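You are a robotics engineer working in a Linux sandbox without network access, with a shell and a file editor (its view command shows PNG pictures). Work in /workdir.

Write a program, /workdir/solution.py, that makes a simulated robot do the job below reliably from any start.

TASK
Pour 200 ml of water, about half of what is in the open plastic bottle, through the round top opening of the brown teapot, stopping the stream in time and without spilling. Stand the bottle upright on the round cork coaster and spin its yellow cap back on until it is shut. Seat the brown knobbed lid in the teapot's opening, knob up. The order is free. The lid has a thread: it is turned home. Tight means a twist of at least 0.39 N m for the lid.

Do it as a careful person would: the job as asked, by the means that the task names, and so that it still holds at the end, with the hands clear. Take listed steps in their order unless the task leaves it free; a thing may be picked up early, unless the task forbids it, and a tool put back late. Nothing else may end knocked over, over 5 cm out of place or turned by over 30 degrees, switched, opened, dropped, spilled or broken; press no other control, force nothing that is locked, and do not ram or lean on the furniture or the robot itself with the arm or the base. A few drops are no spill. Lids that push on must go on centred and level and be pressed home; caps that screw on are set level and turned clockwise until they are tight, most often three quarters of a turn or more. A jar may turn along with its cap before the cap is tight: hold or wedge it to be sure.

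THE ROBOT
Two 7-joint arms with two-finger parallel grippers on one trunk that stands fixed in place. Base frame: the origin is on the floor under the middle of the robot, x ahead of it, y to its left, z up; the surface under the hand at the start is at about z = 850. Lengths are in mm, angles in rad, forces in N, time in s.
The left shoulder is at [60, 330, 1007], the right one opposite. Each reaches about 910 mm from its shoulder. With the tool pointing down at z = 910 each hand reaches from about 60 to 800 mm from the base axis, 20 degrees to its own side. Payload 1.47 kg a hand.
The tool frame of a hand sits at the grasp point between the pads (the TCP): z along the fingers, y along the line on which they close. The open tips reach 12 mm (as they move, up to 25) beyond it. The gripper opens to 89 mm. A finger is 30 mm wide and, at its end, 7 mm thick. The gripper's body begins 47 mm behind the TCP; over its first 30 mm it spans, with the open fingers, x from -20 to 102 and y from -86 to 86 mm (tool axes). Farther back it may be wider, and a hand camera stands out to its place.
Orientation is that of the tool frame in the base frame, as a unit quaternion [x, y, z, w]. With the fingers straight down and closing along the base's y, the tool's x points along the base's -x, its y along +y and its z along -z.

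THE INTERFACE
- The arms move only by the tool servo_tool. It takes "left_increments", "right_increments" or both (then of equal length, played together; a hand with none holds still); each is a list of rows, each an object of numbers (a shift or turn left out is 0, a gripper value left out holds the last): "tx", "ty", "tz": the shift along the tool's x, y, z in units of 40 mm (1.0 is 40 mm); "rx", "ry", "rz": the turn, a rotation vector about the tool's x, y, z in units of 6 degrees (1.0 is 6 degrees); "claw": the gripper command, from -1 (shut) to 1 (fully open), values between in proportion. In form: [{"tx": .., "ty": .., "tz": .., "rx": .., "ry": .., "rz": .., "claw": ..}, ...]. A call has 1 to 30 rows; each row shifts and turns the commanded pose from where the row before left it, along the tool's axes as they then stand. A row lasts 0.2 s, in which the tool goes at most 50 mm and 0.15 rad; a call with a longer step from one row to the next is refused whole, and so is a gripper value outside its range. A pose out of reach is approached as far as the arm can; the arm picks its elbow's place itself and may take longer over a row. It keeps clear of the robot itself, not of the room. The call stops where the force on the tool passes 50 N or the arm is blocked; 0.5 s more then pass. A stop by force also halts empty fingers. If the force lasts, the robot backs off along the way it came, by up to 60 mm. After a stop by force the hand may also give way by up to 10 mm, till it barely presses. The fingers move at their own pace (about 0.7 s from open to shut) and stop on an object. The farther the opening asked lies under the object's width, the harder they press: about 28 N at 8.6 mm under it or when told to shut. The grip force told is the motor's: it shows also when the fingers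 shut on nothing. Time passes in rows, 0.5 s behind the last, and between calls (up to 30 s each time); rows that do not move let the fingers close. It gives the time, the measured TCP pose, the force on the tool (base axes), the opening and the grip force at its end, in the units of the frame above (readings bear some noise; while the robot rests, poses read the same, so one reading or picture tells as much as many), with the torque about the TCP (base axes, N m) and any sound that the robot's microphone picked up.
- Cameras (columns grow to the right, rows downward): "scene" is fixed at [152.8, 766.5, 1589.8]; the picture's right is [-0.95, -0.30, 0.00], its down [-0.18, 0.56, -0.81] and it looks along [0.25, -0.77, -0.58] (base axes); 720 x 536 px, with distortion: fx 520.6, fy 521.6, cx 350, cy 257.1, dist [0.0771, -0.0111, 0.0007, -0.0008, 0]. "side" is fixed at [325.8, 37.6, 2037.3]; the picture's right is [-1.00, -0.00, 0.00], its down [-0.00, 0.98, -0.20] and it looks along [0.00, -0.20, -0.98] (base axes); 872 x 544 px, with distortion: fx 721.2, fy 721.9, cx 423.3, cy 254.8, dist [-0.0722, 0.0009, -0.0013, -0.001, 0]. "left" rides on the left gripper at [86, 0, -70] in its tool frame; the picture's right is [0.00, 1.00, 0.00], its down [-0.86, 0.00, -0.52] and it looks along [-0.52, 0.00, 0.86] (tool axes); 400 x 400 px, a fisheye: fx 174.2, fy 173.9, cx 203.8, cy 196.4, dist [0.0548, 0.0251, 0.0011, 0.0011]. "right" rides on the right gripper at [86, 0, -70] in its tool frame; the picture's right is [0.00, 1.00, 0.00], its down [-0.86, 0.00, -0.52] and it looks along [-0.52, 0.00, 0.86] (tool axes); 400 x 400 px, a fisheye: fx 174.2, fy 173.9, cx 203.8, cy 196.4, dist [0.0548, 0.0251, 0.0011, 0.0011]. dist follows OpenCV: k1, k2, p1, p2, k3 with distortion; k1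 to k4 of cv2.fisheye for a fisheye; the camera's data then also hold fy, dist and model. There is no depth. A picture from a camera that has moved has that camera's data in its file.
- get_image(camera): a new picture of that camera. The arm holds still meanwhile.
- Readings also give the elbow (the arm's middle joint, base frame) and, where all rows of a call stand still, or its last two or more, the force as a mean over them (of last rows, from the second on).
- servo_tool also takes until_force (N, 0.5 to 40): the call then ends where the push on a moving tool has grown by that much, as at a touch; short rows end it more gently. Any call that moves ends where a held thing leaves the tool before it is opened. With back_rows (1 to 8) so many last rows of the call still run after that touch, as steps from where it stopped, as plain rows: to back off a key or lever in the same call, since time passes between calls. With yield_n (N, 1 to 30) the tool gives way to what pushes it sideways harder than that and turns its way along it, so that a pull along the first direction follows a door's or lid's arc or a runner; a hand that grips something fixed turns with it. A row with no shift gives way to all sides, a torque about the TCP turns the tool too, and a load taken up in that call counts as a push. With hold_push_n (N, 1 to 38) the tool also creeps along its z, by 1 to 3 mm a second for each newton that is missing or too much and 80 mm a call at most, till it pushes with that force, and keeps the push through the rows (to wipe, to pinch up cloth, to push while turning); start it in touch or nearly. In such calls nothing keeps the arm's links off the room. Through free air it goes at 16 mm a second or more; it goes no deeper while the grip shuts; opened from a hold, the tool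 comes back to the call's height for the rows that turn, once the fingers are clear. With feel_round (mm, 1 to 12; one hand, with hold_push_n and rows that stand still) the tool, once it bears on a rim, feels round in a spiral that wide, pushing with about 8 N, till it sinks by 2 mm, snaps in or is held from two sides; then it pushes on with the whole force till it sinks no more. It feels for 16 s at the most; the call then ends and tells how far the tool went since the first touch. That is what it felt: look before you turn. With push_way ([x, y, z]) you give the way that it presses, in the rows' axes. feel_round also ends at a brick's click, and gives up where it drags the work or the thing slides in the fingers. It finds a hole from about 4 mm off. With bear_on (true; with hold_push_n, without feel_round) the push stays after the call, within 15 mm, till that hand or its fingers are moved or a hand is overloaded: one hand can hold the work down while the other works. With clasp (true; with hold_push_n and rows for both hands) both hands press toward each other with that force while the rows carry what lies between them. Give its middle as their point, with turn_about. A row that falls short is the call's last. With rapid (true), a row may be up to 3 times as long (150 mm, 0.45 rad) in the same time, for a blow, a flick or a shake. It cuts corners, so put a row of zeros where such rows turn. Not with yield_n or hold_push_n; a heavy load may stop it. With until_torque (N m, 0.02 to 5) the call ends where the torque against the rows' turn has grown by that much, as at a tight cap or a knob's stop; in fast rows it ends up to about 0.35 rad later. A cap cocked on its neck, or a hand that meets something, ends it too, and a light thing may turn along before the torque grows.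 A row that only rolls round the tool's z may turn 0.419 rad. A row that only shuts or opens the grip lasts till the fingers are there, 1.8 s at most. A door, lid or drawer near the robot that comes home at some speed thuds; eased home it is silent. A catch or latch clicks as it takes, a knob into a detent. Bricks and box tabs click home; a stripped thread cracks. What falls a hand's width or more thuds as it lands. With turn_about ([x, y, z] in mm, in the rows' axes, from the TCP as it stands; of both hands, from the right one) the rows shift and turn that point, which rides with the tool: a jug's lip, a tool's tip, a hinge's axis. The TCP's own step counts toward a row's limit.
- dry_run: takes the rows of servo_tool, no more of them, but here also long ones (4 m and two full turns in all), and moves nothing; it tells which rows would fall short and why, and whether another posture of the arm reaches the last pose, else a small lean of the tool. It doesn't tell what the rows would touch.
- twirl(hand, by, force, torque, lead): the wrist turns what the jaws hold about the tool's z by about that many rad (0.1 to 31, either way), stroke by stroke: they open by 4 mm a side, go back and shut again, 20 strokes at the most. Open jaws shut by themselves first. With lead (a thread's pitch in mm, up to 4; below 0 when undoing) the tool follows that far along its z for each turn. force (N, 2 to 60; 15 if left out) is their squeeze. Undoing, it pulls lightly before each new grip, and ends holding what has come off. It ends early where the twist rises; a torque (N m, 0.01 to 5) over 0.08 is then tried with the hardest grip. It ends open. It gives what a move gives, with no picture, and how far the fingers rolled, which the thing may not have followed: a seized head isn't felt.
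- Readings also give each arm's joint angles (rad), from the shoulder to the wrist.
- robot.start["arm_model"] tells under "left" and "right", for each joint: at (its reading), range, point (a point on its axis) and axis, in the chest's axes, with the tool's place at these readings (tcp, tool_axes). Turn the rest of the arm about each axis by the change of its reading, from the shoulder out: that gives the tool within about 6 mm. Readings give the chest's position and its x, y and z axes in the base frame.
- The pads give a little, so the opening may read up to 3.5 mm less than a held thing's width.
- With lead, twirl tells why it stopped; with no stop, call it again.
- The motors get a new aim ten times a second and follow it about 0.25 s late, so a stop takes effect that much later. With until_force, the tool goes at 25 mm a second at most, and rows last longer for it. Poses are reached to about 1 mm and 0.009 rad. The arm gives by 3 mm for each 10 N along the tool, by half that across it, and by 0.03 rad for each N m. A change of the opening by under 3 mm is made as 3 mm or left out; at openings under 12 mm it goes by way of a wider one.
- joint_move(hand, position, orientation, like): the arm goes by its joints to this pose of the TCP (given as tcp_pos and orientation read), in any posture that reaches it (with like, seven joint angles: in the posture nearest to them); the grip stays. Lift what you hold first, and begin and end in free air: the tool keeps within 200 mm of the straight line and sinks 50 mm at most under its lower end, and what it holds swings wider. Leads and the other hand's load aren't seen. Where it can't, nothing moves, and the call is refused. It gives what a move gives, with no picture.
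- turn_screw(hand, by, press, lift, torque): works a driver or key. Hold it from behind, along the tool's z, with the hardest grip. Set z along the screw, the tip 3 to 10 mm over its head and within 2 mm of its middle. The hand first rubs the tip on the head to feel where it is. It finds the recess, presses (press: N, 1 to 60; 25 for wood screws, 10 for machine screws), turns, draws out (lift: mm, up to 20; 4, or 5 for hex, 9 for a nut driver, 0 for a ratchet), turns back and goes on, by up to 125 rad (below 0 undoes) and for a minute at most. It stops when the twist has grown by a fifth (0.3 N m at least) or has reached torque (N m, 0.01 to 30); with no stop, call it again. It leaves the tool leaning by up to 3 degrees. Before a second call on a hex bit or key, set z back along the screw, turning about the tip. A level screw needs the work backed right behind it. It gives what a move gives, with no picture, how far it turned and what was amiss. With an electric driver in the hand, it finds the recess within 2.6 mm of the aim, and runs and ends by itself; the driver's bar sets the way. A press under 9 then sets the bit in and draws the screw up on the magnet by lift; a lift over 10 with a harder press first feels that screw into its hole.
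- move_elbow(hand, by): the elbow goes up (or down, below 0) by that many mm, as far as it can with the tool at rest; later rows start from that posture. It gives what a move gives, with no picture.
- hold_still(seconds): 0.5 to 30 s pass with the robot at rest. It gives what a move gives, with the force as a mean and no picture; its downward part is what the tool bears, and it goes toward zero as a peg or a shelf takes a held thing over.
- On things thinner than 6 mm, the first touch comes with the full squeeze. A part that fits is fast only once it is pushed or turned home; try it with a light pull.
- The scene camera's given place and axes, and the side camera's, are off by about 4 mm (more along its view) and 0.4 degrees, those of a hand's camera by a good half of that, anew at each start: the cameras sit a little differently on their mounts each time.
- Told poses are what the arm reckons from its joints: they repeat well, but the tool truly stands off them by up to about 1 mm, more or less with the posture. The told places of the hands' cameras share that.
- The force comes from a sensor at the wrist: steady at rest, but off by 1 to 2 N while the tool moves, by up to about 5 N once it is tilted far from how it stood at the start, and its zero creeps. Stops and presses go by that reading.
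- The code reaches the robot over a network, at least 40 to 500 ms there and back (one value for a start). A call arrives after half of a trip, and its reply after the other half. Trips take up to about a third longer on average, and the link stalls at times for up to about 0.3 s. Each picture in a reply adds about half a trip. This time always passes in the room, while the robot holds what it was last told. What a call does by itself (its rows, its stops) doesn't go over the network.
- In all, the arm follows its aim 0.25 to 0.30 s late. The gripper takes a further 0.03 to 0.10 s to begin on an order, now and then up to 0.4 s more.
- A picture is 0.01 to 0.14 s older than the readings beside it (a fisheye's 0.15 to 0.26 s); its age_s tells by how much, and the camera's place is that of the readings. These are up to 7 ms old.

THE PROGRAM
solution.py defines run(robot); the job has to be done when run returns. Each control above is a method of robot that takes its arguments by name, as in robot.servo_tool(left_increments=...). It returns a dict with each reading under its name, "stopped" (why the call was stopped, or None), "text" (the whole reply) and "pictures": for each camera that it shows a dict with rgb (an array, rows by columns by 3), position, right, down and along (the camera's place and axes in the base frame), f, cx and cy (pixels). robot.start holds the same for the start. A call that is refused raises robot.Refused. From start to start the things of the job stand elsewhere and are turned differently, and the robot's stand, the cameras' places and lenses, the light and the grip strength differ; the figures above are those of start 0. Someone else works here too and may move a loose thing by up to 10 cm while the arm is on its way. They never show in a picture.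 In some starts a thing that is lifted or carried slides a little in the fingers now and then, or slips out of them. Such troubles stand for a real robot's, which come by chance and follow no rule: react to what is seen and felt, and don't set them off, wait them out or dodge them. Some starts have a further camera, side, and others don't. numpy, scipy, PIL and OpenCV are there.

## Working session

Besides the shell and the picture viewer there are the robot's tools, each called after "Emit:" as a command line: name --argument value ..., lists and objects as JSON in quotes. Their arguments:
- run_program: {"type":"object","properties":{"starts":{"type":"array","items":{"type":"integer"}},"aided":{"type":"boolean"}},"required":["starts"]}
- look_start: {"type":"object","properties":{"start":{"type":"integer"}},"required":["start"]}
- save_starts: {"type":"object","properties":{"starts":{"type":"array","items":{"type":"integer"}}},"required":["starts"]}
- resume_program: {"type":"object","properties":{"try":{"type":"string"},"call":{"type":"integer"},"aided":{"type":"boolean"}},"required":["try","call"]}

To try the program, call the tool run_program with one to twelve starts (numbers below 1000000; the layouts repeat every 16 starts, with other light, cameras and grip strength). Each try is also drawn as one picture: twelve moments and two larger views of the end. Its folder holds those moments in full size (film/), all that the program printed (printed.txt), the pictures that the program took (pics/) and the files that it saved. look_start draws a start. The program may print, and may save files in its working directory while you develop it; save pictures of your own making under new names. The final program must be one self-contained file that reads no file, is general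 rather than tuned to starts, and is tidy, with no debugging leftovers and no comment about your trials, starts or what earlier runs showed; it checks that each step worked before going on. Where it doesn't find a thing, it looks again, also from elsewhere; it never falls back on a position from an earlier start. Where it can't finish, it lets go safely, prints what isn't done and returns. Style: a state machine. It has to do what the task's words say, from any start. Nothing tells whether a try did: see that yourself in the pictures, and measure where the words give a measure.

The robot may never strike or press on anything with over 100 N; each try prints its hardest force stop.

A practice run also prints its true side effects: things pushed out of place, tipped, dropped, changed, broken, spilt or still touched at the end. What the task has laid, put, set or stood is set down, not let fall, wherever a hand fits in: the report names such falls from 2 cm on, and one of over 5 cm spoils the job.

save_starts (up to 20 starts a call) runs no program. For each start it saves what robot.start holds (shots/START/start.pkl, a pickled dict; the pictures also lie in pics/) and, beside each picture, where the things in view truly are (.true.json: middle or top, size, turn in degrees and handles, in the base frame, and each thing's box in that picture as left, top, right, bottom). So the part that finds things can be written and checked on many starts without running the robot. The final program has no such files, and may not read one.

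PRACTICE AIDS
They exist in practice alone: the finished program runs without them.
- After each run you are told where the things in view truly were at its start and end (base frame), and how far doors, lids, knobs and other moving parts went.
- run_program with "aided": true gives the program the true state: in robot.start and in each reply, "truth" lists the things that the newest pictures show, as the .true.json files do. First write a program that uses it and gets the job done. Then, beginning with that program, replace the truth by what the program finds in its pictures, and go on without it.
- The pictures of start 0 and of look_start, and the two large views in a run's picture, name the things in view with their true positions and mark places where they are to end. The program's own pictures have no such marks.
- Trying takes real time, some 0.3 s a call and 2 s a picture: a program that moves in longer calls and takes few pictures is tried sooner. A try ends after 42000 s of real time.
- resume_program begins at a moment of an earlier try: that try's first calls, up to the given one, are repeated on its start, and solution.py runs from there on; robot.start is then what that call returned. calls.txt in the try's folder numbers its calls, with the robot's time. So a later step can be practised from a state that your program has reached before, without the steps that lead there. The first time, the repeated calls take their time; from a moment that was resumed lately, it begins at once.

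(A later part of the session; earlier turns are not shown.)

```bash
cd /workdir && cat src/b_eye.py src/c_rig.py
```

```text
# ----------------------------------------------------------------------------------- sight

ROUND = heading(np.arange(36) * np.pi / 18)
WORKSPACE = (135, 800), (-480, 560)


class Shape:
    """A round thing as a camera sees it.

    It has a colour and a profile of (height, radius). The colour runs `depth` inward from the
    outline, a contrast of `faint` counts as an edge, and a match of `enough` as the thing.
    """

    def __init__(self, colour, profile, depth, faint, enough):
        self.colour, self.depth, self.faint, self.enough = colour, depth, faint, enough
        self.points = np.vstack([radius * ROUND + [0, 0, height] for height, radius in profile])


RING = [(199.3, 16.3), (203.7, 16.3)]           # the yellow ring that stays on the bottle's neck
TEAPOT = [(2, 42), (16, 58), (35, 71), (55, 72), (78, 68), (98, 58), (119, 41.5)]
SHAPES = {
    "bottle": Shape("grey", [(3, 29), (15, 32), (140, 31)], 6, 0.3, 0.45),
    "ring from above": Shape("yellow", RING, 2.5, 0.2, 0.22),
    "ring from aslant": Shape("yellow", RING, 2.5, 0.2, 0.33),
    "ring from the side": Shape("yellow", np.subtract(RING, [0, 1]), 2.5, 0.25, 0.5),
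    "cap on the bottle": Shape("yellow", [RING[0], (216.5, 16)], 4, 0.25, 0.65),
    "cap": Shape("yellow", [(0, 16), (13, 16)], 5, 0.2, 0.55),
    "cap from afar": Shape("bright yellow", [(0, 16), (13, 16)], 5, 0.5, 0.35),
    "coaster": Shape("cork", [(3, 50), (6, 50)], 7, 0.6, 0.6),
    "coaster under the bottle": Shape("cork", [(3, 50), (6, 50)], 7, 0.6, 0.3),
    "lid": Shape("brown", [(0, 34), (11.5, 43), (38, 8)], 6, 0.6, 0.58),
    "teapot": Shape("brown", TEAPOT, 7, 0.6, 0.38),
    "side of the teapot": Shape("brown", TEAPOT, 7, 0.6, 0.17)}
# Places (toward the spout, up) where the teapot has its spout and handle, and where it has gaps.
TEAPOT_SOLID = np.array([[92, 57], [106, 76], [118, 94], [120, 102], [118, 108], [-80, 98], [-101, 90], [-120, 57.0]])
TEAPOT_GAPS = np.array([[80, 100], [123, 50], [-88, 55], [-121, 100], [-119, 108.0]])


def ramp(values, zero, one):
    return np.clip((values - zero) / (one - zero), 0, 1)


def grid(*axes):
    return np.column_stack(variants(*axes))


def peak(rough, exact, centre, limits, step):
    """Where within the limits round the centre a score is highest, and how high: a grid, then refined."""
    places = centre + step * grid(*[np.arange(-count, count + 1) for count in limits // step])
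    scores = rough(places)
    nudges = step * grid(*[[-1, 0, 1] if limit else [0] for limit in limits])
    for fineness, keep in zip((2, 2, 4, 4, 8, 16), (30, 12, 8, 6, 4, 2)):
        places = places[np.argsort(-scores)[:keep], None] + nudges / fineness
        places = np.unique(np.clip(places, centre - limits, centre + limits).reshape(-1, 3).round(3), axis=0)
        scores = exact(places)
    return places[np.argmax(scores)], scores.max()


def ring_probes():
    """Fours of points, from inside to outside, across the edges of the ring as it is seen from close behind."""
    near_side, ends = ROUND[12:25], grid([-3.6], [-14.6, 14.6], [200.3, 201.7])
    edges = np.vstack([15 * near_side + [0, 0, 199.5], 13.5 * near_side + [0, 0, 202.5], ends])
    outward = np.vstack([0 * near_side - [0, 0, 1], 0 * near_side + [0, 0, 1], ends * [0, 0.1, 0]])
    return (edges[:, None] + outward[:, None] * [[-1], [-0.4], [0.4], [1]]).reshape(-1, 3)


class View:
    """A picture from a hand's camera, read as how yellow, brown, cork-like and grey each pixel is.

    Colours count against the camera's tint: the table's colour in its first picture.
    """

    def __init__(self, picture, tint=None):
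        self.picture, self.origin = picture, picture["position"]
        self.axes = np.array([picture["right"], picture["down"], picture["along"]])
        self.open = np.zeros(picture["rgb"].shape[:2], np.float32)
        cv2.circle(self.open, (round(picture["cx"]), round(picture["cy"])), round(1.18 * picture["f"]), 1, -1)
        levels = np.log(cv2.GaussianBlur(picture["rgb"].astype(np.float32), (0, 0), 0.55) + 6)
        if tint is None:
            table = self.project(grid(np.arange(220, 650, 10), np.arange(-350, 400, 10), [TABLE]))
            tint = np.median(self.read(levels, table)[self.read(self.open, table) > 0.9], axis=0)
        self.tint = tint
        red, green, blue = np.moveaxis(levels - tint, 2, 0)
        warmth = green - blue
        redness = red - green - 0.25 * warmth
        yellow = ramp((red + green) / 2 - blue + 0.15 * np.clip(green, -2, 0.6), -0.4, 1.6) * ramp(redness, 0.2, 0.1)
        self.colours = {
            "yellow": yellow,
            "bright yellow": ramp(yellow, 0.3, 0.65) * ramp(green, -0.5, 0.9),
            "brown": ramp(redness, 0.06, 0.16) * ramp(redness, 0.6, 0.45) * ramp(red, -1.9, -1.3),
            "cork": ramp(redness + 0.1 * np.clip(green, 0, 0.8), 0.05, 0.12) * ramp(redness, 0.2, 0.15)
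            * ramp(green, -0.2, 0.3),
            "grey": ramp(warmth, 0.1, -0.45) * ramp(green, 1.1, 0.8) * ramp(green, -0.8, -0.4)}

    def project(self, points):
        picture = self.picture
        x, y, z = np.moveaxis((points - self.origin) @ self.axes.T, -1, 0)
        off = np.hypot(x, y) + 1e-9
        angle = np.minimum(np.arctan2(off, z), 1.5)
        scale = angle * np.polyval([*picture["dist"][::-1], 1], angle ** 2) / off
        return np.stack([picture["cx"] + picture["f"] * scale * x, picture["cy"] + picture["fy"] * scale * y], -1)

    @staticmethod
    def read(image, pixels):
        """The image's values at the pixels; zero outside it."""
        flat = pixels.reshape(-1, 2).astype(np.float32)
        rows = np.resize(flat, (len(flat) // 1000 + 1, 1000, 2))
        values = cv2.remap(image, rows, None, cv2.INTER_LINEAR).reshape(-1, *image.shape[2:])
        return values[:len(flat)].reshape(*pixels.shape[:-1], *image.shape[2:])

    def hide(self, points):
        """Leave out what lies behind the hull of the points."""
        cv2.fillConvexPoly(self.open, cv2.convexHull(np.round(self.project(points)).astype(np.int32)), 0)

    def match(self, shape, places):
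        """For each place of a thing's foot, how well its colour sets off its outline there, up to 1."""
        pixels = self.project(places[:, None] + shape.points)
        outermost = np.argmax(ROUND[:, :2] @ pixels.transpose(0, 2, 1), axis=2)
        corners = np.take_along_axis(pixels, outermost[..., None], axis=1)
        sides = np.roll(corners, -1, axis=1) - corners
        outward = sides[..., ::-1] * [1, -1] / (np.linalg.norm(sides, axis=2, keepdims=True) + 1e-9)
        shares = np.linalg.norm(sides / (np.ptp(corners, axis=1, keepdims=True) + 1e-9), axis=2) + 1e-9
        away = np.linalg.norm(places + shape.points.mean(0) - self.origin, axis=1)
        depth = (shape.depth * self.picture["f"] / away)[:, None]
        across = np.hstack([depth * [-1, -0.65, -0.3], np.maximum(depth, 2.2) * [0.3, 0.8, 1.3]])
        rim = corners[:, :, None] + sides[:, :, None] * np.array([1, 3, 5])[:, None] / 6
        samples = rim[:, :, :, None] + across[:, None, None, :, None] * outward[:, :, None, None]
        contrast = self.read(self.colours[shape.colour], samples) @ [1, 1, 1, -1, -1, -1] / 3
        weights = shares[..., None] / 3 * self.read(self.open, samples[..., [0, -1], :]).min(-1)
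        edges = np.sum(weights * contrast / np.hypot(contrast, shape.faint), axis=(1, 2))
        return edges / np.maximum(weights.sum(axis=(1, 2)), 0.6 * shares.sum(1))

    def scan(self, shape, places):
        """As match, for many places: those where the thing's colour hardly changes count as zero."""
        pixels = self.project(places[:, None] + shape.points[::5])
        middle = pixels.mean(axis=1, keepdims=True)
        inner, outer = (self.read(self.colours[shape.colour], middle + scale * (pixels - middle)) for scale in (0.8, 1.6))
        traces = np.mean((inner - 0.7 * outer) * self.read(self.open, pixels), axis=1)
        likely = np.argsort(-traces)[:3000]
        matches = np.zeros(len(places))
        for part in np.array_split(likely, len(likely) // 250 + 1):
            matches[part] = self.match(shape, places[part])
        return matches

    def find(self, name, near, reach, foot, play=0.0):
        """The best place of a thing's foot within the reach, its height free by the play; its match."""
        shape = SHAPES[name]
        return peak(partial(self.scan, shape), partial(self.match, shape),
                    np.append(near, foot), np.array([reach, reach, play]), shape.depth)

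    def shows(self, name, *where):
        return self.find(name, *where)[1] > SHAPES[name].enough

    def spout_votes(self, xy):
        """For each way round, how well a spout that points so explains the teapot's picture."""
        foot, _ = self.find("teapot", xy, 14, TABLE)

        def brown(parts):
            pixels = self.project(foot + parts[:, :1] * ROUND[:, None] + parts[:, 1:] * [0, 0, 1])
            return np.sum((self.read(self.colours["brown"], pixels) - 0.5) * self.read(self.open, pixels), axis=1)
        return brown(TEAPOT_SOLID) - 0.6 * brown(TEAPOT_GAPS)

    def hide_neck(self, xy):
        """Leave out the yellow ring of the bottle that stands there."""
        self.hide(np.vstack([[*xy, TABLE + height] + 26 * ROUND for height in (190, 218)]))


def search(views, name, teapot, last):
    """The place on the table where the views best agree on a thing, likelier near its last place.

    Also whether it matches well enough there, and how near its best rival comes, as a share.
    """
    xs, ys = (np.arange(low, high, 4.0) for low, high in WORKSPACE)
    places = grid(xs, ys, [TABLE])

    def within(radius, xy):
        return xy is not None and np.linalg.norm(places[:, :2] - xy, axis=1) < radius

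    def chart(view, part):
        matches = view.scan(SHAPES[part], places).reshape(len(xs), -1)
        return np.maximum(cv2.dilate(matches, np.ones((3, 3))), 0).ravel()

    name = "cap from afar" if name == "cap" else name
    charts = np.sort([chart(view, name) * (1 + chart(view, "ring from above") if name == "bottle" else 1)
                      for view in views], axis=0)
    total = (charts[-1] + 0.5 * charts[:-1].sum(0)) * (1 + 0.25 * within(125, last)) * (1 - within(85, teapot)) + 1e-9
    best = np.argmax(total)
    rival = total[~within(2 * SHAPES[name].points[:, 0].max(), places[best, :2])].max()
    fits = [view.find(name, places[best, :2], 12, TABLE) for view in views]
    weights = np.maximum([match for _, match in fits], 0.01) ** 6
    xy = (weights @ [place for place, _ in fits])[:2] / weights.sum()
    return xy, charts[-1, best] > SHAPES[name].enough, rival / total[best]


class Eye:
    """Takes pictures with the hands' cameras, with the hand and what it pinches left out."""

    def __init__(self, rig):
        self.rig = rig
        self.tints = {}

    def view(self, hand, picture, held):
        view = View(picture, self.tints.get(hand))
        self.tints[hand] = view.tint
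        half = self.rig.gap(hand) / 2
        solids = [grid([-60, 0, 22], np.linspace(-75, 75, 7), [-65, -45])]
        for side in (-1, 1):
            solids.append(grid([-16, 16], side * (half + np.array([0, 10])), [-45, 26 - half / 4]))
            solids.append(grid([-18, 18], side * (half + np.array([8, 42])), [-45, -18]))
        if held in PINCH_HEIGHTS:
            solids.append(SHAPES[held].points * [1.12, 1.12, -1.4] + [0, 0, PINCH_HEIGHTS[held] + 6])
        for solid in solids:
            view.hide(self.rig.place(hand) + solid @ self.rig.turn(hand).T)
        return view

    def look(self, hand, held):
        return self.view(hand, self.rig.call("get_image", camera=hand)["pictures"][hand], held)

    def hold_on_bottle(self, view):
        """By its ring, how far the bottle has slid down and how it leans from the palm; NaN if unseen."""
        level, probes = self.rig.turn("right") @ SIDEWAYS.T, ring_probes() + [GRIP_DEPTH, 0, -GRIP_HEIGHT]

        def match(holds):
            aside, slide, lean = holds.T[..., None]
            turns = level @ Rotation.from_rotvec(lean * [0, 1, 0]).as_matrix()
            points = (probes + (aside * [0, 1, 0] - slide * [0, 0, 1])[:, None]) @ turns.transpose(0, 2, 1)
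            yellow = view.read(view.colours["yellow"], view.project(self.rig.place("right") + points))
            contrast = yellow.reshape(len(holds), -1, 4) @ [1, 1, -1, -1] / 2
            return np.mean(contrast / np.hypot(contrast, 0.6), axis=1)

        hold, best = peak(match, match, np.array([0, 14, 0]), np.array([4, 24, 0.36]), np.array([2, 1, 0.05]))
        return hold[1:] if best > 0.22 else np.full(2, np.nan)


# ----------------------------------------------------------------------------------- robot

class Rig:
    """The robot's controls, with its latest readings and the pose that each hand was sent to."""

    def __init__(self, robot):
        self.robot = robot
        self.now = dict(robot.start)
        self.arms = {hand: Arm(robot.start, hand) for hand in OTHER}
        self.stance = {hand: DOWN for hand in OTHER}
        self.aim = {}
        for hand in OTHER:
            camera_side = self.turn(hand)[:, 0]
            self.aim[hand] = np.append(self.place(hand), [np.arctan2(camera_side[1], camera_side[0]), 0])

    def call(self, control, **arguments):
        try:
            reply = getattr(self.robot, control)(**arguments)
        except self.robot.Refused as refusal:
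            raise Setback("%s was refused: %s" % (control, refusal)) from refusal
        self.now.update(reply)
        return reply

    def place(self, hand):
        return np.array(self.now[hand + "_tcp_pos"])

    def turn(self, hand):
        return Rotation.from_quat(self.now[hand + "_orientation"]).as_matrix()

    def joints(self, hand):
        return np.array(self.now[hand + "_joint angles"])

    def gap(self, hand):
        return self.now[hand + "_finger_gap"]

    def balls(self, hand):
        centres, radii = self.arms[hand].balls(self.joints(hand))
        return np.column_stack([centres[0], radii])

    def jaws(self, hand, opening):
        claw = float(np.clip(2 * opening / 89 - 1, -1, 1))
        self.call("servo_tool", **{hand + "_increments": [{"claw": claw}]})

    def weigh(self, hand, seconds):
        """The hand's mean load (N, downward) over a rest, and the middle of that time."""
        reply = self.call("hold_still", seconds=seconds)
        return -reply[hand + "_mean force"][2], reply["clock"] - seconds / 2

    def glide(self, hand, poses, **options):
        """Go through the poses, a row each. Tells why the arm stopped early, if it did."""
        poses = np.asarray(poses)
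        places = np.vstack([self.place(hand), poses[:, :3]])
        turns = np.vstack([[self.turn(hand)], orientation(poses, self.stance[hand])])
        shifts = np.einsum("nij,ni->nj", turns[:-1], np.diff(places, axis=0)) / 40
        twists = Rotation.from_matrix(turns[:-1].transpose(0, 2, 1) @ turns[1:]).as_rotvec() / np.radians(6)
        rows = [dict(zip(("tx", "ty", "tz", "rx", "ry", "rz"), row))
                for row in np.hstack([shifts, twists]).tolist()]
        for first in range(0, len(rows), 30):
            reply = self.call("servo_tool", **{hand + "_increments": rows[first:first + 30]}, **options)
            if reply["stopped"]:
                break
        self.aim[hand] = poses[-1]
        if reply["stopped"] or self.miss(hand) > 9:
            self.aim[hand] = self.nearest_pose(hand, poses)
            return reply["stopped"] or "the %s hand fell short of its aim" % hand
        return None

    def miss(self, hand):
        """How far the hand is from its aim, in mm, with 0.01 rad counted as 1 mm."""
        aim = self.aim[hand]
        twist = Rotation.from_matrix(self.turn(hand).T @ orientation(aim, self.stance[hand]))
        return max(np.linalg.norm(self.place(hand) - aim[:3]), 100 * twist.magnitude())

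    def nearest_pose(self, hand, poses):
        """Where the hand stands, with its yaw counted on the same round as the nearest of the poses."""
        near = poses[np.argmin(np.linalg.norm(poses[:, :3] - self.place(hand), axis=1))]
        yaw, _, roll = Rotation.from_matrix(self.turn(hand) @ self.stance[hand].T).as_euler("ZYX")
        return np.append(self.place(hand), [near[3] + (yaw - near[3] + np.pi) % (2 * np.pi) - np.pi, roll])

    def line(self, hand, goal, step):
        """Poses along the straight way to the goal, easing in and out."""
        way = goal - self.aim[hand]
        rows = max(np.linalg.norm(way[:3]) / step, np.linalg.norm(way[3:]) / min(0.12, step / 250))
        pace = np.ones(int(np.ceil(rows)) + 1)
        pace[[0, -1]] = 0.5
        return self.aim[hand] + np.cumsum(pace)[:, None] / pace.sum() * way

    def move(self, hand, *route, step=35):
        for goal in route:
            stopped = self.glide(hand, self.line(hand, goal, step))
            if not stopped and self.miss(hand) > 4:
                stopped = self.glide(hand, self.line(hand, goal, step))
            if stopped or self.miss(hand) > 5:
                raise Setback(stopped or "the %s hand fell short of its aim" % hand)

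    def settle(self, hand, goal):
        """Move, then take out what error is left."""
        self.move(hand, goal, step=15)
        for _ in range(3):
            if self.miss(hand) > 0.7:
                self.move(hand, goal)

    def touch_down(self, hand, lowest, force, step=1.5):
        """Sink till the hand bears with that force, or to the lowest height; the height reached."""
        goal = pose(self.aim[hand][:2], lowest, *self.aim[hand][3:])
        self.glide(hand, self.line(hand, goal, step), until_force=force)
        return self.place(hand)[2]

    def work(self, hand, control, /, **arguments):
        """Call a control that leads the hand by itself; its reply."""
        reply = self.call(control, **arguments)
        self.aim[hand] = self.nearest_pose(hand, self.aim[hand][None])
        self.aim[hand][4] = 0
        return reply

    def adopt(self, hand, stance):
        """Turn about the grasp point into a slightly different stance."""
        twist = Rotation.from_matrix(self.stance[hand].T @ stance).as_rotvec() / np.radians(6) / 8
        self.call("servo_tool", **{hand + "_increments": [dict(zip(("rx", "ry", "rz"), twist.tolist()))] * 8})
        self.stance[hand] = stance

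    def swing(self, hand, goal, stance, like):
        """Go to a pose by the joints, in the posture given. Tells whether the arm took the order."""
        quaternion = Rotation.from_matrix(orientation(goal, stance)).as_quat()
        try:
            self.call("joint_move", hand=hand, position=goal[:3].tolist(),
                      orientation=quaternion.tolist(), like=like.tolist())
        except Setback:
            return False
        self.stance[hand], self.aim[hand] = stance, goal
        if self.miss(hand) > 8:
            self.aim[hand] = self.nearest_pose(hand, goal[None])
            raise Setback("the %s arm did not get to its new posture" % hand)
        return True
```

```bash
cd /workdir && cat src/d_plan.py; cat dev/show.py dev/pics.py dev/logwrap.py dev/x7.py dev/g9.py; ls runs | tail -30
```

```text
# -------------------------------------------------------------------------------- planning

STAND_OFF = 75.0                # the open fingers are clear of the bottle this far back
CARRY = RIM + GRIP_HEIGHT + 35  # the held bottle clears the teapot
LOOK_TILT, DRY_TILT, LAST_TILT = 55.0, 64.0, 98.0       # degrees
LIFTS = 0, 20, 42               # the bottle may pour from so much higher where the spout is in the way
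YAWS = np.radians(np.arange(-180, 180, 15.0))
PARKS = {"left": ((330, 545), np.pi / 2), "right": ((330, -545), -np.pi / 2)}

BOTTLE_BALLS = np.array([[30, 34], [65, 34], [100, 34], [135, 32], [170, 22], [200, 18.0]])     # height, radius
SPOUT_BALLS = ((-90, 65, 38), (85, 60, 24), (105, 85, 18), (120, 105, 16))      # outward, height, radius
PINCHED_BALLS = {"lid": [[0, 0, 22, 43.0]], "cap": [[0, 0, 20, 17.0]]}


class Planner:
    """Knows where the things are, and finds ways for the arms among them."""

    def __init__(self, robot):
        self.rig = Rig(robot)
        self.at = {}
        self.spout = 0.0
        self.held = dict.fromkeys(OTHER)
        self.grip_height, self.lean = GRIP_HEIGHT, 0.0
        self.done = dict.fromkeys(("pour", "stand", "lid", "cap"), False)
        self.setbacks = dict.fromkeys(self.done, 0)
        self.goal = "pour"
        self.random = np.random.default_rng(0)

    def bottle_foot(self):
        on_coaster = "coaster" in self.at and distance(self.at["bottle"], self.at["coaster"]) < COASTER_RADIUS
        return TABLE + COASTER_HEIGHT * on_coaster

    def teapot_balls(self):
        xy = self.at["teapot"]
        balls = [[*xy, TABLE + 55, 72]] + [[*(xy + 28 * way[:2]), RIM - 19, 22] for way in ROUND[::6]]
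        balls += [[*(xy + out * heading(self.spout)[:2]), TABLE + up, radius] for out, up, radius in SPOUT_BALLS]
        return balls + [[*xy, RIM + 10, 20]] * self.done["lid"]

    def room(self, hand, floor=CLUTTER - 15, ignoring=None, bottle_in_hand=False):
        """The surroundings of one arm as they stand now."""
        things = [[0, 0, 0, 1.0]]
        load = PINCHED_BALLS.get(self.held[hand])
        if "teapot" in self.at and ignoring != "teapot":
            things.extend(self.teapot_balls())
        if bottle_in_hand or hand == "right" and self.held[hand] == "bottle":
            stance = SIDEWAYS if bottle_in_hand else self.rig.stance[hand]
            centres = [[GRIP_DEPTH, 0, height - self.grip_height] for height in BOTTLE_BALLS[:, 0]] @ stance
            load = np.column_stack([centres, BOTTLE_BALLS[:, 1]])
        elif "bottle" in self.at and ignoring != "bottle":
            things.extend([*self.at["bottle"], TABLE + height + 3, radius] for height, radius in BOTTLE_BALLS)
        return Room(np.array(things), self.rig.balls(OTHER[hand]), floor, load)

    def whim(self, count):
        """Random costs that grow with the setbacks, so that a new attempt takes another way."""
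        return self.random.uniform(0, 0.5 * self.setbacks[self.goal], count)

    def choose(self, hand, route, room, liking=0.0, sequel=None):
        """Of a route's variants, the easiest one to follow from where the hand is, and its number."""
        route = np.stack(np.broadcast_arrays(*route))
        joints = np.tile(self.rig.joints(hand), (route.shape[1], 1))
        ends, cost = self.rig.arms[hand].follow(joints, [self.rig.aim[hand], *route], self.rig.stance[hand], room)
        cost += liking + self.whim(len(cost)) + 0.04 * np.abs(route[:2, :, 3] - self.rig.aim[hand][3]).max(0)
        best = np.argsort(cost)[:24]
        best = best[np.isfinite(cost[best])]
        if not len(best):
            raise NoWay(hand)
        if sequel:
            best = best[np.argsort(cost[best] + np.minimum(sequel(ends[best], route[-1, best]), 50))]
        return route[:, best[0]], best[0]

    def swing_to(self, hand, stance, route, room, liking=0.0, sequel=None):
        """Of a route's variants choose the easiest, and bring the empty hand to its first pose."""
        self.rise(hand)
        arm, joints = self.rig.arms[hand], self.rig.joints(hand)
        route = np.stack(np.broadcast_arrays(*route))
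        starts, which = arm.postures(joints, route[0], stance, room)
        if not len(starts):
            raise NoWay(hand)
        ends, cost = arm.follow(starts, route[:, which], stance, room)
        cost += arm.swing_strain(joints, starts, self.room(hand)) + (liking + self.whim(route.shape[1]))[which]
        best = np.argsort(cost)
        best = best[np.isfinite(cost[best])]
        if sequel and len(best):
            best = best[np.sort(np.concatenate([np.flatnonzero(which[best] == k)[:3] for k in set(which)]))][:48]
            best = best[np.argsort(cost[best] + np.minimum(sequel(ends[best], route[-1, which[best]]), 50))]
        for k in best[:8]:
            if self.rig.swing(hand, route[0, which[k]], stance, starts[k]):
                return route[:, which[k]]
        raise NoWay(hand)

    def drawn_in(self, hand, xy, shifts):
        """The place, moved toward the hand's shoulder by each of the shifts."""
        inward = self.rig.arms[hand].point[1, :2] - xy
        return xy + shifts[:, None] * inward / np.linalg.norm(inward)

    def rise(self, hand):
        """Up and clear of the things, shifting toward or from the shoulder where the arm needs that."""
        aim = self.rig.aim[hand]
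        if aim[2] > HIGH - 65:
            return
        straight, height, shift, turn = variants([25, 0], [HIGH, HIGH - 60], [0, 60, 130, 200, -60, -130], [0, -0.5, 0.5])
        xy = self.drawn_in(hand, aim[:2], shift)
        route = [pose(aim[:2], np.maximum(aim[2] + straight, CLUTTER + 25), aim[3]), pose(xy, height, aim[3] + turn)]
        try:
            route, _ = self.choose(hand, route, self.room(hand, floor=TABLE - 30),
                                   (HIGH - height) / 100 - straight / 25 + np.abs(shift) / 300 + np.abs(turn) / 3)
        except NoWay:
            route = [pose(aim[:2], HIGH - 60, aim[3])]
        self.rig.move(hand, *route)

    def perch(self, hand, xy, yaw):
        """Bring a hand high over a place, pointing down; an empty one has its camera on the yaw's side."""
        aim = self.rig.aim[hand]
        if aim[2] == PERCH and distance(aim, xy) < 80:
            return
        self.rise(hand)
        turns = self.rig.aim[hand][3] + YAWS if self.held[hand] else yaw + np.radians([-30, 0, 30])
        dx, dy, yaws = variants([-70, 0, 70], [-25, 25], turns)
        route = [pose(xy + np.column_stack([dx, dy]), PERCH, yaws)]
        if self.held[hand]:
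            self.rig.move(hand, *self.choose(hand, route, self.room(hand))[0])
        else:
            work = [[x, y, TABLE + 230, 110] for x in (220, 380) for y in range(-400, 401, 160)]
            self.swing_to(hand, DOWN, route, self.room(hand), sequel=self.cost_of_crowding(hand, work))

    def park(self, hand):
        """Out to the hand's own side, its camera looking in over the work."""
        self.perch(hand, *PARKS[hand])

    def pour_pose(self, way, degrees):
        """The hand's pose that keeps the tilted bottle's lip just over the teapot's opening.

        The way is the hand's yaw, the side that it rolls to, and a lift that clears the spout.
        """
        yaw, side, lift = way
        tilt, toward = np.radians(degrees), (side * heading(yaw - np.pi / 2).T[:2]).T
        length = BOTTLE_HEIGHT - self.grip_height
        lip_out = length * np.sin(tilt) + LIP_RADIUS * np.cos(tilt)
        lip_up = length * np.cos(tilt) - LIP_RADIUS * np.sin(tilt)
        clear = np.interp(degrees, [55, 64, 72, 85, 100], [100, 68, 48, 30, 24])
        clear = clear + lift * np.interp(degrees, [64, 85], [1, 0.55])
        return pose(self.at["teapot"] - (lip_out + 12) * toward, RIM + clear - lip_up, yaw, side * tilt, -GRIP_DEPTH)

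    def pour_route(self, way):
        """Carry the bottle near the teapot, lean it to look past it, pour, and stand it up again."""
        leaning = self.pour_pose(way, LOOK_TILT)
        xy, yaw, roll = leaning[..., :2], leaning[..., 3], leaning[..., 4]
        tilts = [self.pour_pose(way, degrees) for degrees in (DRY_TILT, 72, 85, LAST_TILT - 3)]
        return [pose(xy, CARRY, yaw, 0, -80), pose(xy, CARRY, yaw, roll, -80), pose(xy, CARRY - 30, yaw, roll),
                *tilts, tilts[0], pose(xy, CARRY, yaw, roll), pose(xy, CARRY, yaw)]

    def stand_route(self, xy, foot, yaw):
        """Carry the bottle to a place, lower it and draw back."""
        home = foot + self.grip_height
        return [pose(xy, CARRY, yaw, 0, -GRIP_DEPTH), pose(xy, home, yaw, 0, -GRIP_DEPTH),
                pose(xy, home, yaw, 0, -STAND_OFF), pose(xy, CARRY, yaw, 0, -STAND_OFF)]

    def cost_of_standing(self, joints, poses):
        k, turn = variants(np.arange(len(joints)), np.radians(np.arange(-150, 151, 30)))
        route = self.stand_route(self.at.get("coaster", self.at["bottle"]), TABLE, poses[k, 3] + turn)
        room = self.room("right", bottle_in_hand=True)
        _, cost = self.rig.arms["right"].follow(joints[k], [poses[k], *route], SIDEWAYS, room)
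        return (cost + 0.04 * np.abs(turn)).reshape(len(joints), -1).min(1)

    def cost_of_pouring(self, joints, poses):
        k, turn, side, lift = variants(np.arange(len(joints)), np.radians(np.arange(-140, 141, 20)), [-1, 1], LIFTS)
        route = self.pour_route((poses[k, 3] + turn, side, lift))
        room = self.room("right", floor=TABLE + 42, bottle_in_hand=True)
        ends, cost = self.rig.arms["right"].follow(joints[k], [poses[k], *route], SIDEWAYS, room)
        cost = (cost + 0.04 * np.abs(turn) + lift / 40).reshape(len(joints), -1)
        best = np.arange(len(joints)) * cost.shape[1] + cost.argmin(1)
        return cost.min(1) + np.minimum(self.cost_of_standing(ends[best], route[-1][best]), 20)

    def cost_of_crowding(self, hand, space):
        """A cost for how near an arm's links come to a space (balls) that the other arm needs."""
        def cost(joints, _):
            centres, radii = self.rig.arms[hand].balls(joints)
            return 2 * np.maximum(0, 1 - least_gap(centres[:, 2:13], radii[2:13], np.array(space)) / 100) ** 2
        return cost


import pickle,sys,numpy as np
L=pickle.load(open('/workdir/runs/'+sys.argv[1]+'/log.pkl','rb')); h=sys.argv[2]; a,b=int(sys.argv[3]),int(sys.argv[4])
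for e in L[a:b]:
    r=e['reply']
    if h+'_tcp_pos' in r: print(e['n'],e['name'][:6],e['who'].replace('MAIN/','')[-38:],r['clock'],r[h+'_tcp_pos'],'q',r[h+'_orientation'],'F',r[h+'_force'],'M',r[h+'_moment'],r[h+'_finger_gap'],r[h+'_gripper_force'],(r.get('stopped') or '')[:70],r.get('heard',''),*([r[h+'_joint angles']] if len(sys.argv)>5 else []))
    else: print(e['n'],e['name'],e['tag'],*[(n,t['centre']) for n,t in e.get('truth',{}).items() if e['tag'] and n=={'bottle':'water bottle','teapot':'teapot','lid':'teapot lid','cap':'lid','coaster':'coaster'}.get(e['tag'].split('_')[-1])])
# pics.py RUN n n n ... -> v/a.png  (logged pictures by call number)
import pickle,sys,numpy as np,cv2
L=pickle.load(open('/workdir/runs/'+sys.argv[1]+'/log.pkl','rb')); ns=[int(a) for a in sys.argv[2:]]
ims=[]
for e in L:
    if e['n'] in ns and e['name']=='get_image':
        c=e['args']['camera']; im=e['reply']['pictures'][c]['rgb'].copy()
        im=cv2.resize(im,(500,500)); cv2.putText(im,'%d %s %s'%(e['n'],c,e['who'].replace('MAIN/','')[:30]),(5,15),0,0.5,(255,255,255),1); ims.append(im)
while len(ims)%3: ims.append(ims[0]*0)
cv2.imwrite('/workdir/v/a.png',np.vstack([np.hstack(ims[i:i+3]) for i in range(0,len(ims),3)])[...,::-1])

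# ---- development wrapper
import pickle as _pickle, sys as _sys, time as _time, traceback as _tb
class Logged:
    def __init__(s,robot):
        s.r=robot; s.start=robot.start; s.Refused=robot.Refused; s.truth={}; s.log=[]; s.tag=''; s.n=0; s.t0=_time.time(); s.last=dict(robot.start)
        s.note(robot.start); s.log.append(dict(n=0,name='start',args={},tag='start',who='start',reply=robot.start))
    def note(s,rep):
        for t in rep.get('truth') or []: s.truth[t['name']]=t
    def __getattr__(s,name):
        f=getattr(s.r,name)
        def call(**kw):
            who=[fr.name for fr in _tb.extract_stack() if fr.filename.endswith('solution.py') and fr.name not in ('run','call','<module>','glide')]
            try: rep=f(**kw)
            except s.Refused as e:
                s.n+=1; print('  REFUSED',name,who,e); raise
            s.n+=1; s.note(rep); s.last.update(rep)
            s.log.append(dict(n=s.n,name=name,args=kw,tag=s.tag,who='/'.join(who),reply=rep,now={k:v for k,v in s.last.items() if k not in('pictures','text','truth','arm_model')},truth=dict(s.truth))); s.tag=''
            if rep.get('stopped') and 'as much as was asked' not in rep['stopped'] and 'torque asked for' not in rep['stopped'] and 'it sank and bears' not in rep['stopped']: print('  STOP',s.n,'/'.join(who),rep['stopped'][:150])
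            if 'heard' in rep: print('  HEARD',s.n,'/'.join(who),rep['heard'])
            return rep
        return call
def run(robot):
    r=Logged(robot)
    try: MAIN(r)
    finally: _pickle.dump(r.log,open('log.pkl','wb'))
def MAIN(r): Job(r).run()
# whole job, noting each fit
_fits=[]
_of=View.find
def _find(s,name,near,reach,foot,play=0.0):
    p,m=_of(s,name,near,reach,foot,play)
    who=[fr.name for fr in _tb.extract_stack() if fr.filename.endswith('solution.py') and fr.name not in ('run','MAIN','_find','<module>','confirm')]
    if 'search' not in who: _fits.append((_R[0].n,'/'.join(who),name,p.round(1).tolist(),round(float(m),2),round(distance(p,near),1)))
    return p,m
View.find=_find
_os=search
def search(views,name,*a):
    o=_os(views,name,*a); _fits.append((_R[0].n,'search %d views'%len(views),name,o[0].round(1).tolist(),round(float(o[1]),2),round(float(o[2]),2))); return o
_R=[]
def MAIN(r):
    _R.append(r); j=Job(r)
    try: j.run()
    finally:
        open('fits.txt','w').write('\n'.join(' '.join(map(str,f)) for f in _fits))
        print('at',{k:v.round().tolist() for k,v in j.at.items()},'spout %.0f'%np.degrees(j.spout),'rolled',[e['reply'].get('fingers rolled') for e in r.log if e['name']=='twirl'],'t %.0f'%r.last['clock'])
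__name__='x'; exec(open('/workdir/dev/g5.py').read())
runs=sys.argv[1:]
im=np.full((225*((len(runs)+2)//3),1500,3),255,np.uint8)
for i,run in enumerate(runs):
    ev=events(run); g=Gauge(ev[0][1],64)
    for k,t,v,e in ev: g.note_tilt(t,v) if k=='t' else g.note_load(v,t)
    k=np.flatnonzero((g.gain==1)&(g.lacking==140))[0]
    Z=np.array(g.zeros); A=np.array(g.weighings)-g.weighings[0]
    print(run,'est %.0f'%g.poured(),'lack %.0f'%(g.belief@g.lacking),'if usual fill %.0f'%g.out[k],'top %.1f'%max(v for k_,t,v,e in ev if k_=='t'))
    z=Z[:,k]-Z[:8,k].mean(); x0,y0=i%3*500+10,i//3*225+112; sc=470/A[-1,0]
    cv2.line(im,(x0,y0),(x0+480,y0),(200,200,200)); cv2.putText(im,run,(x0,y0-90),0,.6,(0,0,0))
    for a,zz in zip(A,z):
        cv2.circle(im,(int(x0+a[0]*sc),int(y0-zz)),2,(255,0,0) if a[2]%2 else (0,0,255),-1); cv2.circle(im,(int(x0+a[0]*sc),int(y0+100-a[1]*2)),1,(0,150,0),-1)
cv2.imwrite('v/a.png',im)
023_start12
023_start13
023_start14
023_start15
023_start7
023_start9
024_start1
024_start10
024_start12
024_start13
024_start14
024_start15
024_start2
024_start3
024_start5
024_start6
024_start7
024_start9
025_start208
025_start209
025_start210
025_start212
025_start213
025_start214
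025_start215
025_start216
025_start218
025_start219
025_start220
025_start221
```

```bash
cd /workdir && python3 dev/show.py 025_start210 right 25 110 | cut -c1-220
```

```text
25 servo_ take_bottle/grasp_bottle/grip/jaws 44.1 [257.9, 121.8, 959.8] q [0.101, 0.77, 0.082, -0.625] F [1.7, 1.1, 0.5] M [0.11, 0.0, 0.16] 56.8 15.0  
26 get_image 
27 servo_ take_bottle/move 46.0 [257.4, 121.4, 970.1] q [0.102, 0.77, 0.082, -0.624] F [1.6, 1.5, -4.0] M [0.08, -0.03, 0.17] 56.8 14.6  
28 servo_ take_bottle/move 48.5 [258.0, 121.4, 1113.8] q [0.102, 0.77, 0.082, -0.624] F [1.1, 1.3, -3.9] M [0.08, -0.07, 0.13] 56.8 14.6  
29 get_image 
30 servo_ pour/move 54.3 [412.1, -323.5, 1112.2] q [0.296, 0.717, 0.243, -0.582] F [0.7, 1.8, -3.7] M [-0.02, -0.08, 0.16] 56.8 14.8  
31 servo_ pour/move 57.4 [412.7, -322.4, 1113.8] q [-0.532, -0.529, 0.118, 0.65] F [1.0, 1.9, -3.8] M [0.14, -0.18, 0.19] 56.8 14.6  
32 get_image 
33 servo_ pour/move 59.8 [359.6, -262.6, 1083.2] q [-0.534, -0.524, 0.117, 0.653] F [1.0, 1.6, -3.7] M [0.15, -0.18, 0.17] 56.8 14.8  
34 servo_ pour/move 61.9 [356.1, -266.6, 1004.7] q [-0.56, -0.48, 0.179, 0.652] F [1.6, 2.4, -2.6] M [0.13, -0.1, 0.24] 56.8 14.7  
35 get_image 
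36 servo_ pour/dose/weigh_at_rest/tip 63.0 [355.2, -267.4, 1006.0] q [-0.559, -0.484, 0.173, 0.65] F [1.0, 2.2, 0.6] M [-0.04, 0.07, 0.15] 56.8 14.5  
37 hold_s pour/dose/weigh_at_rest/weigh 64.2 [355.2, -267.5, 1005.9] q [-0.559, -0.484, 0.173, 0.651] F [0.9, 1.7, 0.6] M [-0.09, 0.13, 0.2] 56.8 14.8  
38 servo_ pour/dose/weigh_at_rest/tip 65.1 [355.7, -266.9, 1004.7] q [-0.559, -0.481, 0.177, 0.652] F [2.8, 2.9, 3.4] M [-0.12, 0.2, 0.19] 57.2 15.7  
39 hold_s pour/dose/weigh_at_rest/weigh 66.2 [355.5, -267.0, 1004.6] q [-0.56, -0.481, 0.176, 0.652] F [2.2, 2.7, 2.9] M [-0.12, 0.22, 0.18] 57.2 15.0  
40 servo_ pour/dose/weigh_at_rest/tip 67.1 [355.0, -267.4, 1005.6] q [-0.559, -0.484, 0.174, 0.651] F [0.4, 1.1, 3.1] M [-0.25, 0.4, 0.22] 56.8 15.1  
41 hold_s pour/dose/weigh_at_rest/weigh 68.3 [355.1, -267.3, 1005.7] q [-0.558, -0.484, 0.173, 0.651] F [0.5, 1.3, 3.3] M [-0.24, 0.4, 0.21] 56.8 15.3  
42 servo_ pour/dose/weigh_at_rest/tip 69.2 [355.5, -267.0, 1005.0] q [-0.561, -0.482, 0.176, 0.65] F [1.5, 2.8, 5.9] M [-0.26, 0.54, 0.15] 57.2 15.4  
43 hold_s pour/dose/weigh_at_rest/weigh 70.3 [355.7, -267.3, 1004.7] q [-0.562, -0.481, 0.176, 0.649] F [1.5, 2.7, 5.6] M [-0.27, 0.49, 0.19] 57.2 15.2  
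44 servo_ pour/dose/weigh_at_rest/tip 71.2 [355.2, -267.8, 1005.7] q [-0.557, -0.485, 0.172, 0.652] F [0.4, 0.4, 4.3] M [-0.36, 0.48, 0.27] 57.2 15.5  
45 hold_s pour/dose/weigh_at_rest/weigh 72.3 [355.2, -267.8, 1005.8] q [-0.557, -0.485, 0.172, 0.652] F [0.4, 0.6, 4.2] M [-0.33, 0.51, 0.26] 57.2 14.9  
46 servo_ pour/dose/weigh_at_rest/tip 73.2 [355.2, -266.5, 1004.5] q [-0.56, -0.483, 0.177, 0.649] F [2.0, 1.7, 6.9] M [-0.4, 0.48, 0.22] 57.2 14.9  
47 hold_s pour/dose/weigh_at_rest/weigh 74.3 [355.2, -266.6, 1004.4] q [-0.56, -0.482, 0.177, 0.65] F [1.8, 1.9, 7.0] M [-0.4, 0.5, 0.22] 57.2 15.3  
48 servo_ pour/dose/weigh_at_rest/tip 75.2 [355.0, -267.5, 1005.4] q [-0.56, -0.484, 0.171, 0.65] F [0.3, 0.3, 5.0] M [-0.41, 0.44, 0.24] 57.2 15.8  
49 hold_s pour/dose/weigh_at_rest/weigh 76.4 [355.1, -267.4, 1005.6] q [-0.558, -0.484, 0.171, 0.652] F [0.2, 0.3, 5.7] M [-0.46, 0.44, 0.22] 57.2 15.2  
50 servo_ pour/dose/weigh_at_rest/tip 77.3 [355.7, -266.6, 1004.4] q [-0.561, -0.482, 0.177, 0.65] F [1.2, 2.1, 7.7] M [-0.44, 0.63, 0.21] 57.2 15.3  
51 hold_s pour/dose/weigh_at_rest/weigh 78.4 [355.7, -266.7, 1004.3] q [-0.561, -0.482, 0.177, 0.65] F [0.9, 1.9, 7.7] M [-0.46, 0.63, 0.19] 57.2 15.7  
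52 servo_ pour/dose/stream/tip 80.5 [353.2, -269.8, 994.2] q [-0.579, -0.448, 0.214, 0.647] F [1.0, 1.7, -3.8] M [0.16, -0.2, 0.17] 56.8 15.3  
53 hold_s pour/dose/stream/weigh 81.7 [353.2, -269.7, 994.5] q [-0.579, -0.448, 0.215, 0.646] F [1.1, 1.6, -4.0] M [0.18, -0.18, 0.17] 56.8 14.6  
54 hold_s pour/dose/stream/weigh 82.8 [353.2, -269.7, 994.5] q [-0.579, -0.448, 0.215, 0.646] F [1.2, 1.7, -3.9] M [0.18, -0.18, 0.19] 56.8 14.6  
55 hold_s pour/dose/stream/weigh 84.0 [353.2, -269.7, 994.5] q [-0.579, -0.448, 0.215, 0.646] F [1.2, 1.7, -3.9] M [0.18, -0.19, 0.19] 56.8 15.1  
56 hold_s pour/dose/stream/weigh 85.1 [353.2, -269.7, 994.5] q [-0.579, -0.448, 0.215, 0.646] F [1.2, 1.7, -3.9] M [0.18, -0.18, 0.19] 56.8 15.0  
57 get_image 
58 servo_ pour/dose/stream/tip 86.3 [352.6, -270.5, 997.6] q [-0.586, -0.432, 0.233, 0.645] F [0.8, 1.9, -4.1] M [0.19, -0.18, 0.18] 56.8 15.1  
59 hold_s pour/dose/stream/weigh 87.4 [352.6, -270.5, 997.4] q [-0.586, -0.432, 0.233, 0.645] F [0.9, 1.9, -4.1] M [0.2, -0.17, 0.18] 56.8 14.8  
60 hold_s pour/dose/stream/weigh 88.5 [352.6, -270.5, 997.4] q [-0.586, -0.432, 0.233, 0.645] F [0.9, 1.9, -4.0] M [0.19, -0.18, 0.19] 56.8 15.7  
61 hold_s pour/dose/stream/weigh 89.7 [352.6, -270.4, 997.4] q [-0.586, -0.432, 0.233, 0.645] F [0.8, 1.9, -4.1] M [0.2, -0.17, 0.18] 56.8 15.4  
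62 hold_s pour/dose/stream/weigh 90.8 [352.6, -270.4, 997.4] q [-0.586, -0.432, 0.233, 0.645] F [0.8, 1.9, -4.1] M [0.2, -0.17, 0.17] 56.8 15.7  
63 hold_s pour/dose/stream/weigh 92.0 [352.6, -270.5, 997.4] q [-0.586, -0.432, 0.233, 0.645] F [0.8, 1.9, -4.1] M [0.2, -0.18, 0.18] 56.8 15.4  
64 get_image 
65 servo_ pour/dose/stream/tip 93.2 [351.1, -270.8, 999.0] q [-0.591, -0.417, 0.255, 0.641] F [0.9, 1.9, -4.0] M [0.21, -0.16, 0.18] 56.8 15.5  
66 hold_s pour/dose/stream/weigh 94.3 [351.1, -270.8, 999.1] q [-0.591, -0.418, 0.255, 0.641] F [1.0, 1.9, -4.1] M [0.21, -0.17, 0.2] 56.8 15.1  
67 hold_s pour/dose/stream/weigh 95.5 [351.1, -270.8, 999.1] q [-0.591, -0.418, 0.255, 0.641] F [1.0, 1.9, -4.0] M [0.2, -0.17, 0.2] 56.8 14.8  
68 hold_s pour/dose/stream/weigh 96.7 [351.1, -270.8, 999.1] q [-0.591, -0.418, 0.255, 0.641] F [1.0, 1.9, -4.0] M [0.2, -0.17, 0.19] 56.8 15.0  
69 hold_s pour/dose/stream/weigh 97.9 [351.1, -270.8, 999.1] q [-0.591, -0.418, 0.255, 0.641] F [1.1, 2.0, -4.0] M [0.2, -0.17, 0.21] 56.8 15.3  
70 hold_s pour/dose/stream/weigh 99.0 [351.1, -270.8, 999.1] q [-0.591, -0.418, 0.255, 0.641] F [1.1, 1.8, -4.1] M [0.2, -0.16, 0.19] 56.8 14.5  
71 get_image 
72 servo_ pour/dose/stream/tip 100.2 [350.7, -271.6, 998.8] q [-0.6, -0.401, 0.273, 0.636] F [0.9, 2.0, -4.2] M [0.21, -0.15, 0.19] 56.8 15.1  
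73 hold_s pour/dose/stream/weigh 101.4 [350.8, -271.8, 998.9] q [-0.601, -0.401, 0.273, 0.636] F [0.9, 1.9, -4.0] M [0.2, -0.17, 0.19] 56.8 15.1  
74 hold_s pour/dose/stream/weigh 102.6 [350.8, -271.8, 998.9] q [-0.601, -0.401, 0.273, 0.636] F [1.0, 1.8, -4.0] M [0.21, -0.16, 0.19] 56.8 15.0  
75 hold_s pour/dose/stream/weigh 103.7 [350.8, -271.8, 998.9] q [-0.601, -0.401, 0.273, 0.636] F [0.9, 1.8, -3.9] M [0.2, -0.16, 0.18] 56.8 15.0  
76 hold_s pour/dose/stream/weigh 104.8 [350.8, -271.8, 998.9] q [-0.601, -0.401, 0.273, 0.636] F [0.9, 1.8, -3.9] M [0.2, -0.17, 0.18] 56.8 15.3  
77 hold_s pour/dose/stream/weigh 106.0 [350.8, -271.8, 998.9] q [-0.601, -0.401, 0.273, 0.636] F [0.9, 1.8, -3.9] M [0.2, -0.17, 0.18] 56.8 15.6  
78 get_image 
79 servo_ pour/dose/stream/tip 107.2 [350.8, -271.6, 1000.5] q [-0.605, -0.383, 0.29, 0.635] F [1.4, 2.2, -3.7] M [0.19, -0.16, 0.26] 56.8 15.3  
80 hold_s pour/dose/stream/weigh 108.4 [350.9, -271.6, 1000.5] q [-0.606, -0.383, 0.29, 0.634] F [1.4, 2.2, -3.6] M [0.19, -0.16, 0.26] 56.8 15.2  
81 hold_s pour/dose/stream/weigh 109.5 [350.9, -271.6, 1000.5] q [-0.605, -0.383, 0.29, 0.635] F [1.4, 2.2, -3.5] M [0.19, -0.16, 0.26] 56.8 15.7  
82 hold_s pour/dose/stream/weigh 110.7 [350.9, -271.6, 1000.5] q [-0.605, -0.383, 0.29, 0.635] F [1.4, 2.1, -3.4] M [0.19, -0.16, 0.25] 56.8 15.1  
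83 hold_s pour/dose/stream/weigh 111.8 [350.9, -271.6, 1000.5] q [-0.605, -0.383, 0.29, 0.635] F [1.4, 2.2, -3.5] M [0.19, -0.15, 0.26] 56.8 14.8  
84 hold_s pour/dose/stream/weigh 113.0 [350.9, -271.6, 1000.6] q [-0.605, -0.383, 0.29, 0.635] F [1.5, 2.2, -3.4] M [0.19, -0.15, 0.27] 56.8 14.8  
85 get_image 
86 servo_ pour/dose/stream/tip 114.1 [351.1, -271.6, 1001.3] q [-0.615, -0.366, 0.308, 0.628] F [1.0, 1.7, -2.9] M [0.16, -0.18, 0.16] 56.8 14.9  
87 hold_s pour/dose/stream/weigh 115.3 [351.0, -271.5, 1001.5] q [-0.614, -0.366, 0.309, 0.627] F [1.0, 1.7, -2.8] M [0.16, -0.18, 0.18] 56.8 14.9  
88 hold_s pour/dose/stream/weigh 116.5 [351.0, -271.5, 1001.5] q [-0.614, -0.366, 0.309, 0.627] F [1.1, 1.8, -2.6] M [0.16, -0.18, 0.18] 56.8 14.8  
89 hold_s pour/dose/stream/weigh 117.6 [351.0, -271.5, 1001.5] q [-0.614, -0.366, 0.309, 0.627] F [1.0, 1.8, -2.5] M [0.16, -0.17, 0.17] 56.8 14.9  
90 hold_s pour/dose/stream/weigh 118.7 [351.0, -271.5, 1001.5] q [-0.614, -0.366, 0.309, 0.627] F [1.0, 1.7, -2.5] M [0.16, -0.17, 0.17] 56.8 14.8  
91 hold_s pour/dose/stream/weigh 119.9 [351.0, -271.5, 1001.5] q [-0.614, -0.366, 0.309, 0.627] F [1.0, 1.9, -2.5] M [0.16, -0.17, 0.19] 56.8 14.7  
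92 get_image 
93 servo_ pour/dose/stream/tip 121.1 [351.4, -271.3, 1005.4] q [-0.616, -0.347, 0.328, 0.627] F [0.9, 2.4, -2.4] M [0.15, -0.16, 0.24] 56.8 15.1  
94 hold_s pour/dose/stream/weigh 122.2 [351.2, -271.4, 1005.5] q [-0.616, -0.347, 0.328, 0.627] F [1.0, 2.4, -2.2] M [0.15, -0.16, 0.25] 56.8 15.4  
95 hold_s pour/dose/stream/weigh 123.3 [351.2, -271.3, 1005.5] q [-0.616, -0.347, 0.328, 0.627] F [1.0, 2.4, -2.1] M [0.15, -0.15, 0.25] 56.8 15.0  
96 hold_s pour/dose/stream/weigh 124.5 [351.2, -271.3, 1005.5] q [-0.616, -0.347, 0.328, 0.627] F [1.0, 2.4, -2.0] M [0.15, -0.15, 0.26] 56.8 14.5  
97 hold_s pour/dose/stream/weigh 125.7 [351.2, -271.3, 1005.5] q [-0.616, -0.347, 0.328, 0.627] F [1.0, 2.4, -2.1] M [0.16, -0.13, 0.25] 56.8 14.8  
98 hold_s pour/dose/stream/weigh 126.8 [351.2, -271.3, 1005.5] q [-0.616, -0.347, 0.328, 0.627] F [1.0, 2.4, -1.9] M [0.15, -0.15, 0.24] 56.8 14.9  
99 get_image 
100 servo_ pour/dose/stream/tip 128.0 [351.5, -271.4, 1007.7] q [0.624, 0.338, -0.331, -0.622] F [0.6, 2.0, -1.8] M [0.13, -0.15, 0.18] 56.8 15.1  
101 hold_s pour/dose/stream/weigh 129.2 [351.6, -271.3, 1007.7] q [0.624, 0.338, -0.331, -0.622] F [0.7, 2.2, -1.6] M [0.12, -0.17, 0.21] 56.8 14.9  
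102 hold_s pour/dose/stream/weigh 130.3 [351.6, -271.3, 1007.7] q [0.624, 0.338, -0.331, -0.622] F [0.7, 2.3, -1.5] M [0.12, -0.17, 0.21] 56.8 14.8  
103 servo_ pour/dose/stream/tip 132.2 [355.4, -267.3, 1003.9] q [-0.56, -0.481, 0.181, 0.65] F [0.8, 1.5, 0.2] M [0.0, 0.0, 0.23] 56.8 14.0  
104 servo_ pour/dose/weigh_at_rest/tip 133.2 [355.7, -267.5, 1006.3] q [-0.557, -0.485, 0.169, 0.653] F [0.4, 0.9, 0.2] M [-0.04, -0.03, 0.23] 56.8 14.4  
105 hold_s pour/dose/weigh_at_rest/weigh 134.4 [355.9, -267.5, 1006.4] q [-0.557, -0.485, 0.168, 0.653] F [1.5, 2.0, 1.5] M [-0.03, -0.02, 0.21] 56.8 13.6  
106 servo_ pour/dose/weigh_at_rest/tip 135.3 [355.1, -267.2, 1003.1] q [-0.561, -0.484, 0.179, 0.647] F [0.8, 1.1, 0.2] M [-0.04, -0.01, 0.3] 56.8 14.5  
107 hold_s pour/dose/weigh_at_rest/weigh 136.5 [355.1, -267.0, 1003.2] q [-0.561, -0.484, 0.179, 0.647] F [0.9, 1.0, 0.0] M [-0.03, -0.03, 0.31] 56.8 14.4  
108 servo_ pour/dose/weigh_at_rest/tip 137.4 [355.4, -267.3, 1005.8] q [-0.556, -0.486, 0.167, 0.653] F [0.9, 2.1, -2.0] M [0.16, -0.12, 0.21] 56.8 14.5  
109 hold_s pour/dose/weigh_at_rest/weigh 138.5 [355.4, -267.4, 1005.6] q [-0.556, -0.486, 0.167, 0.653] F [0.6, 1.4, -1.1] M [0.07, -0.04, 0.23] 56.8 14.1  
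```

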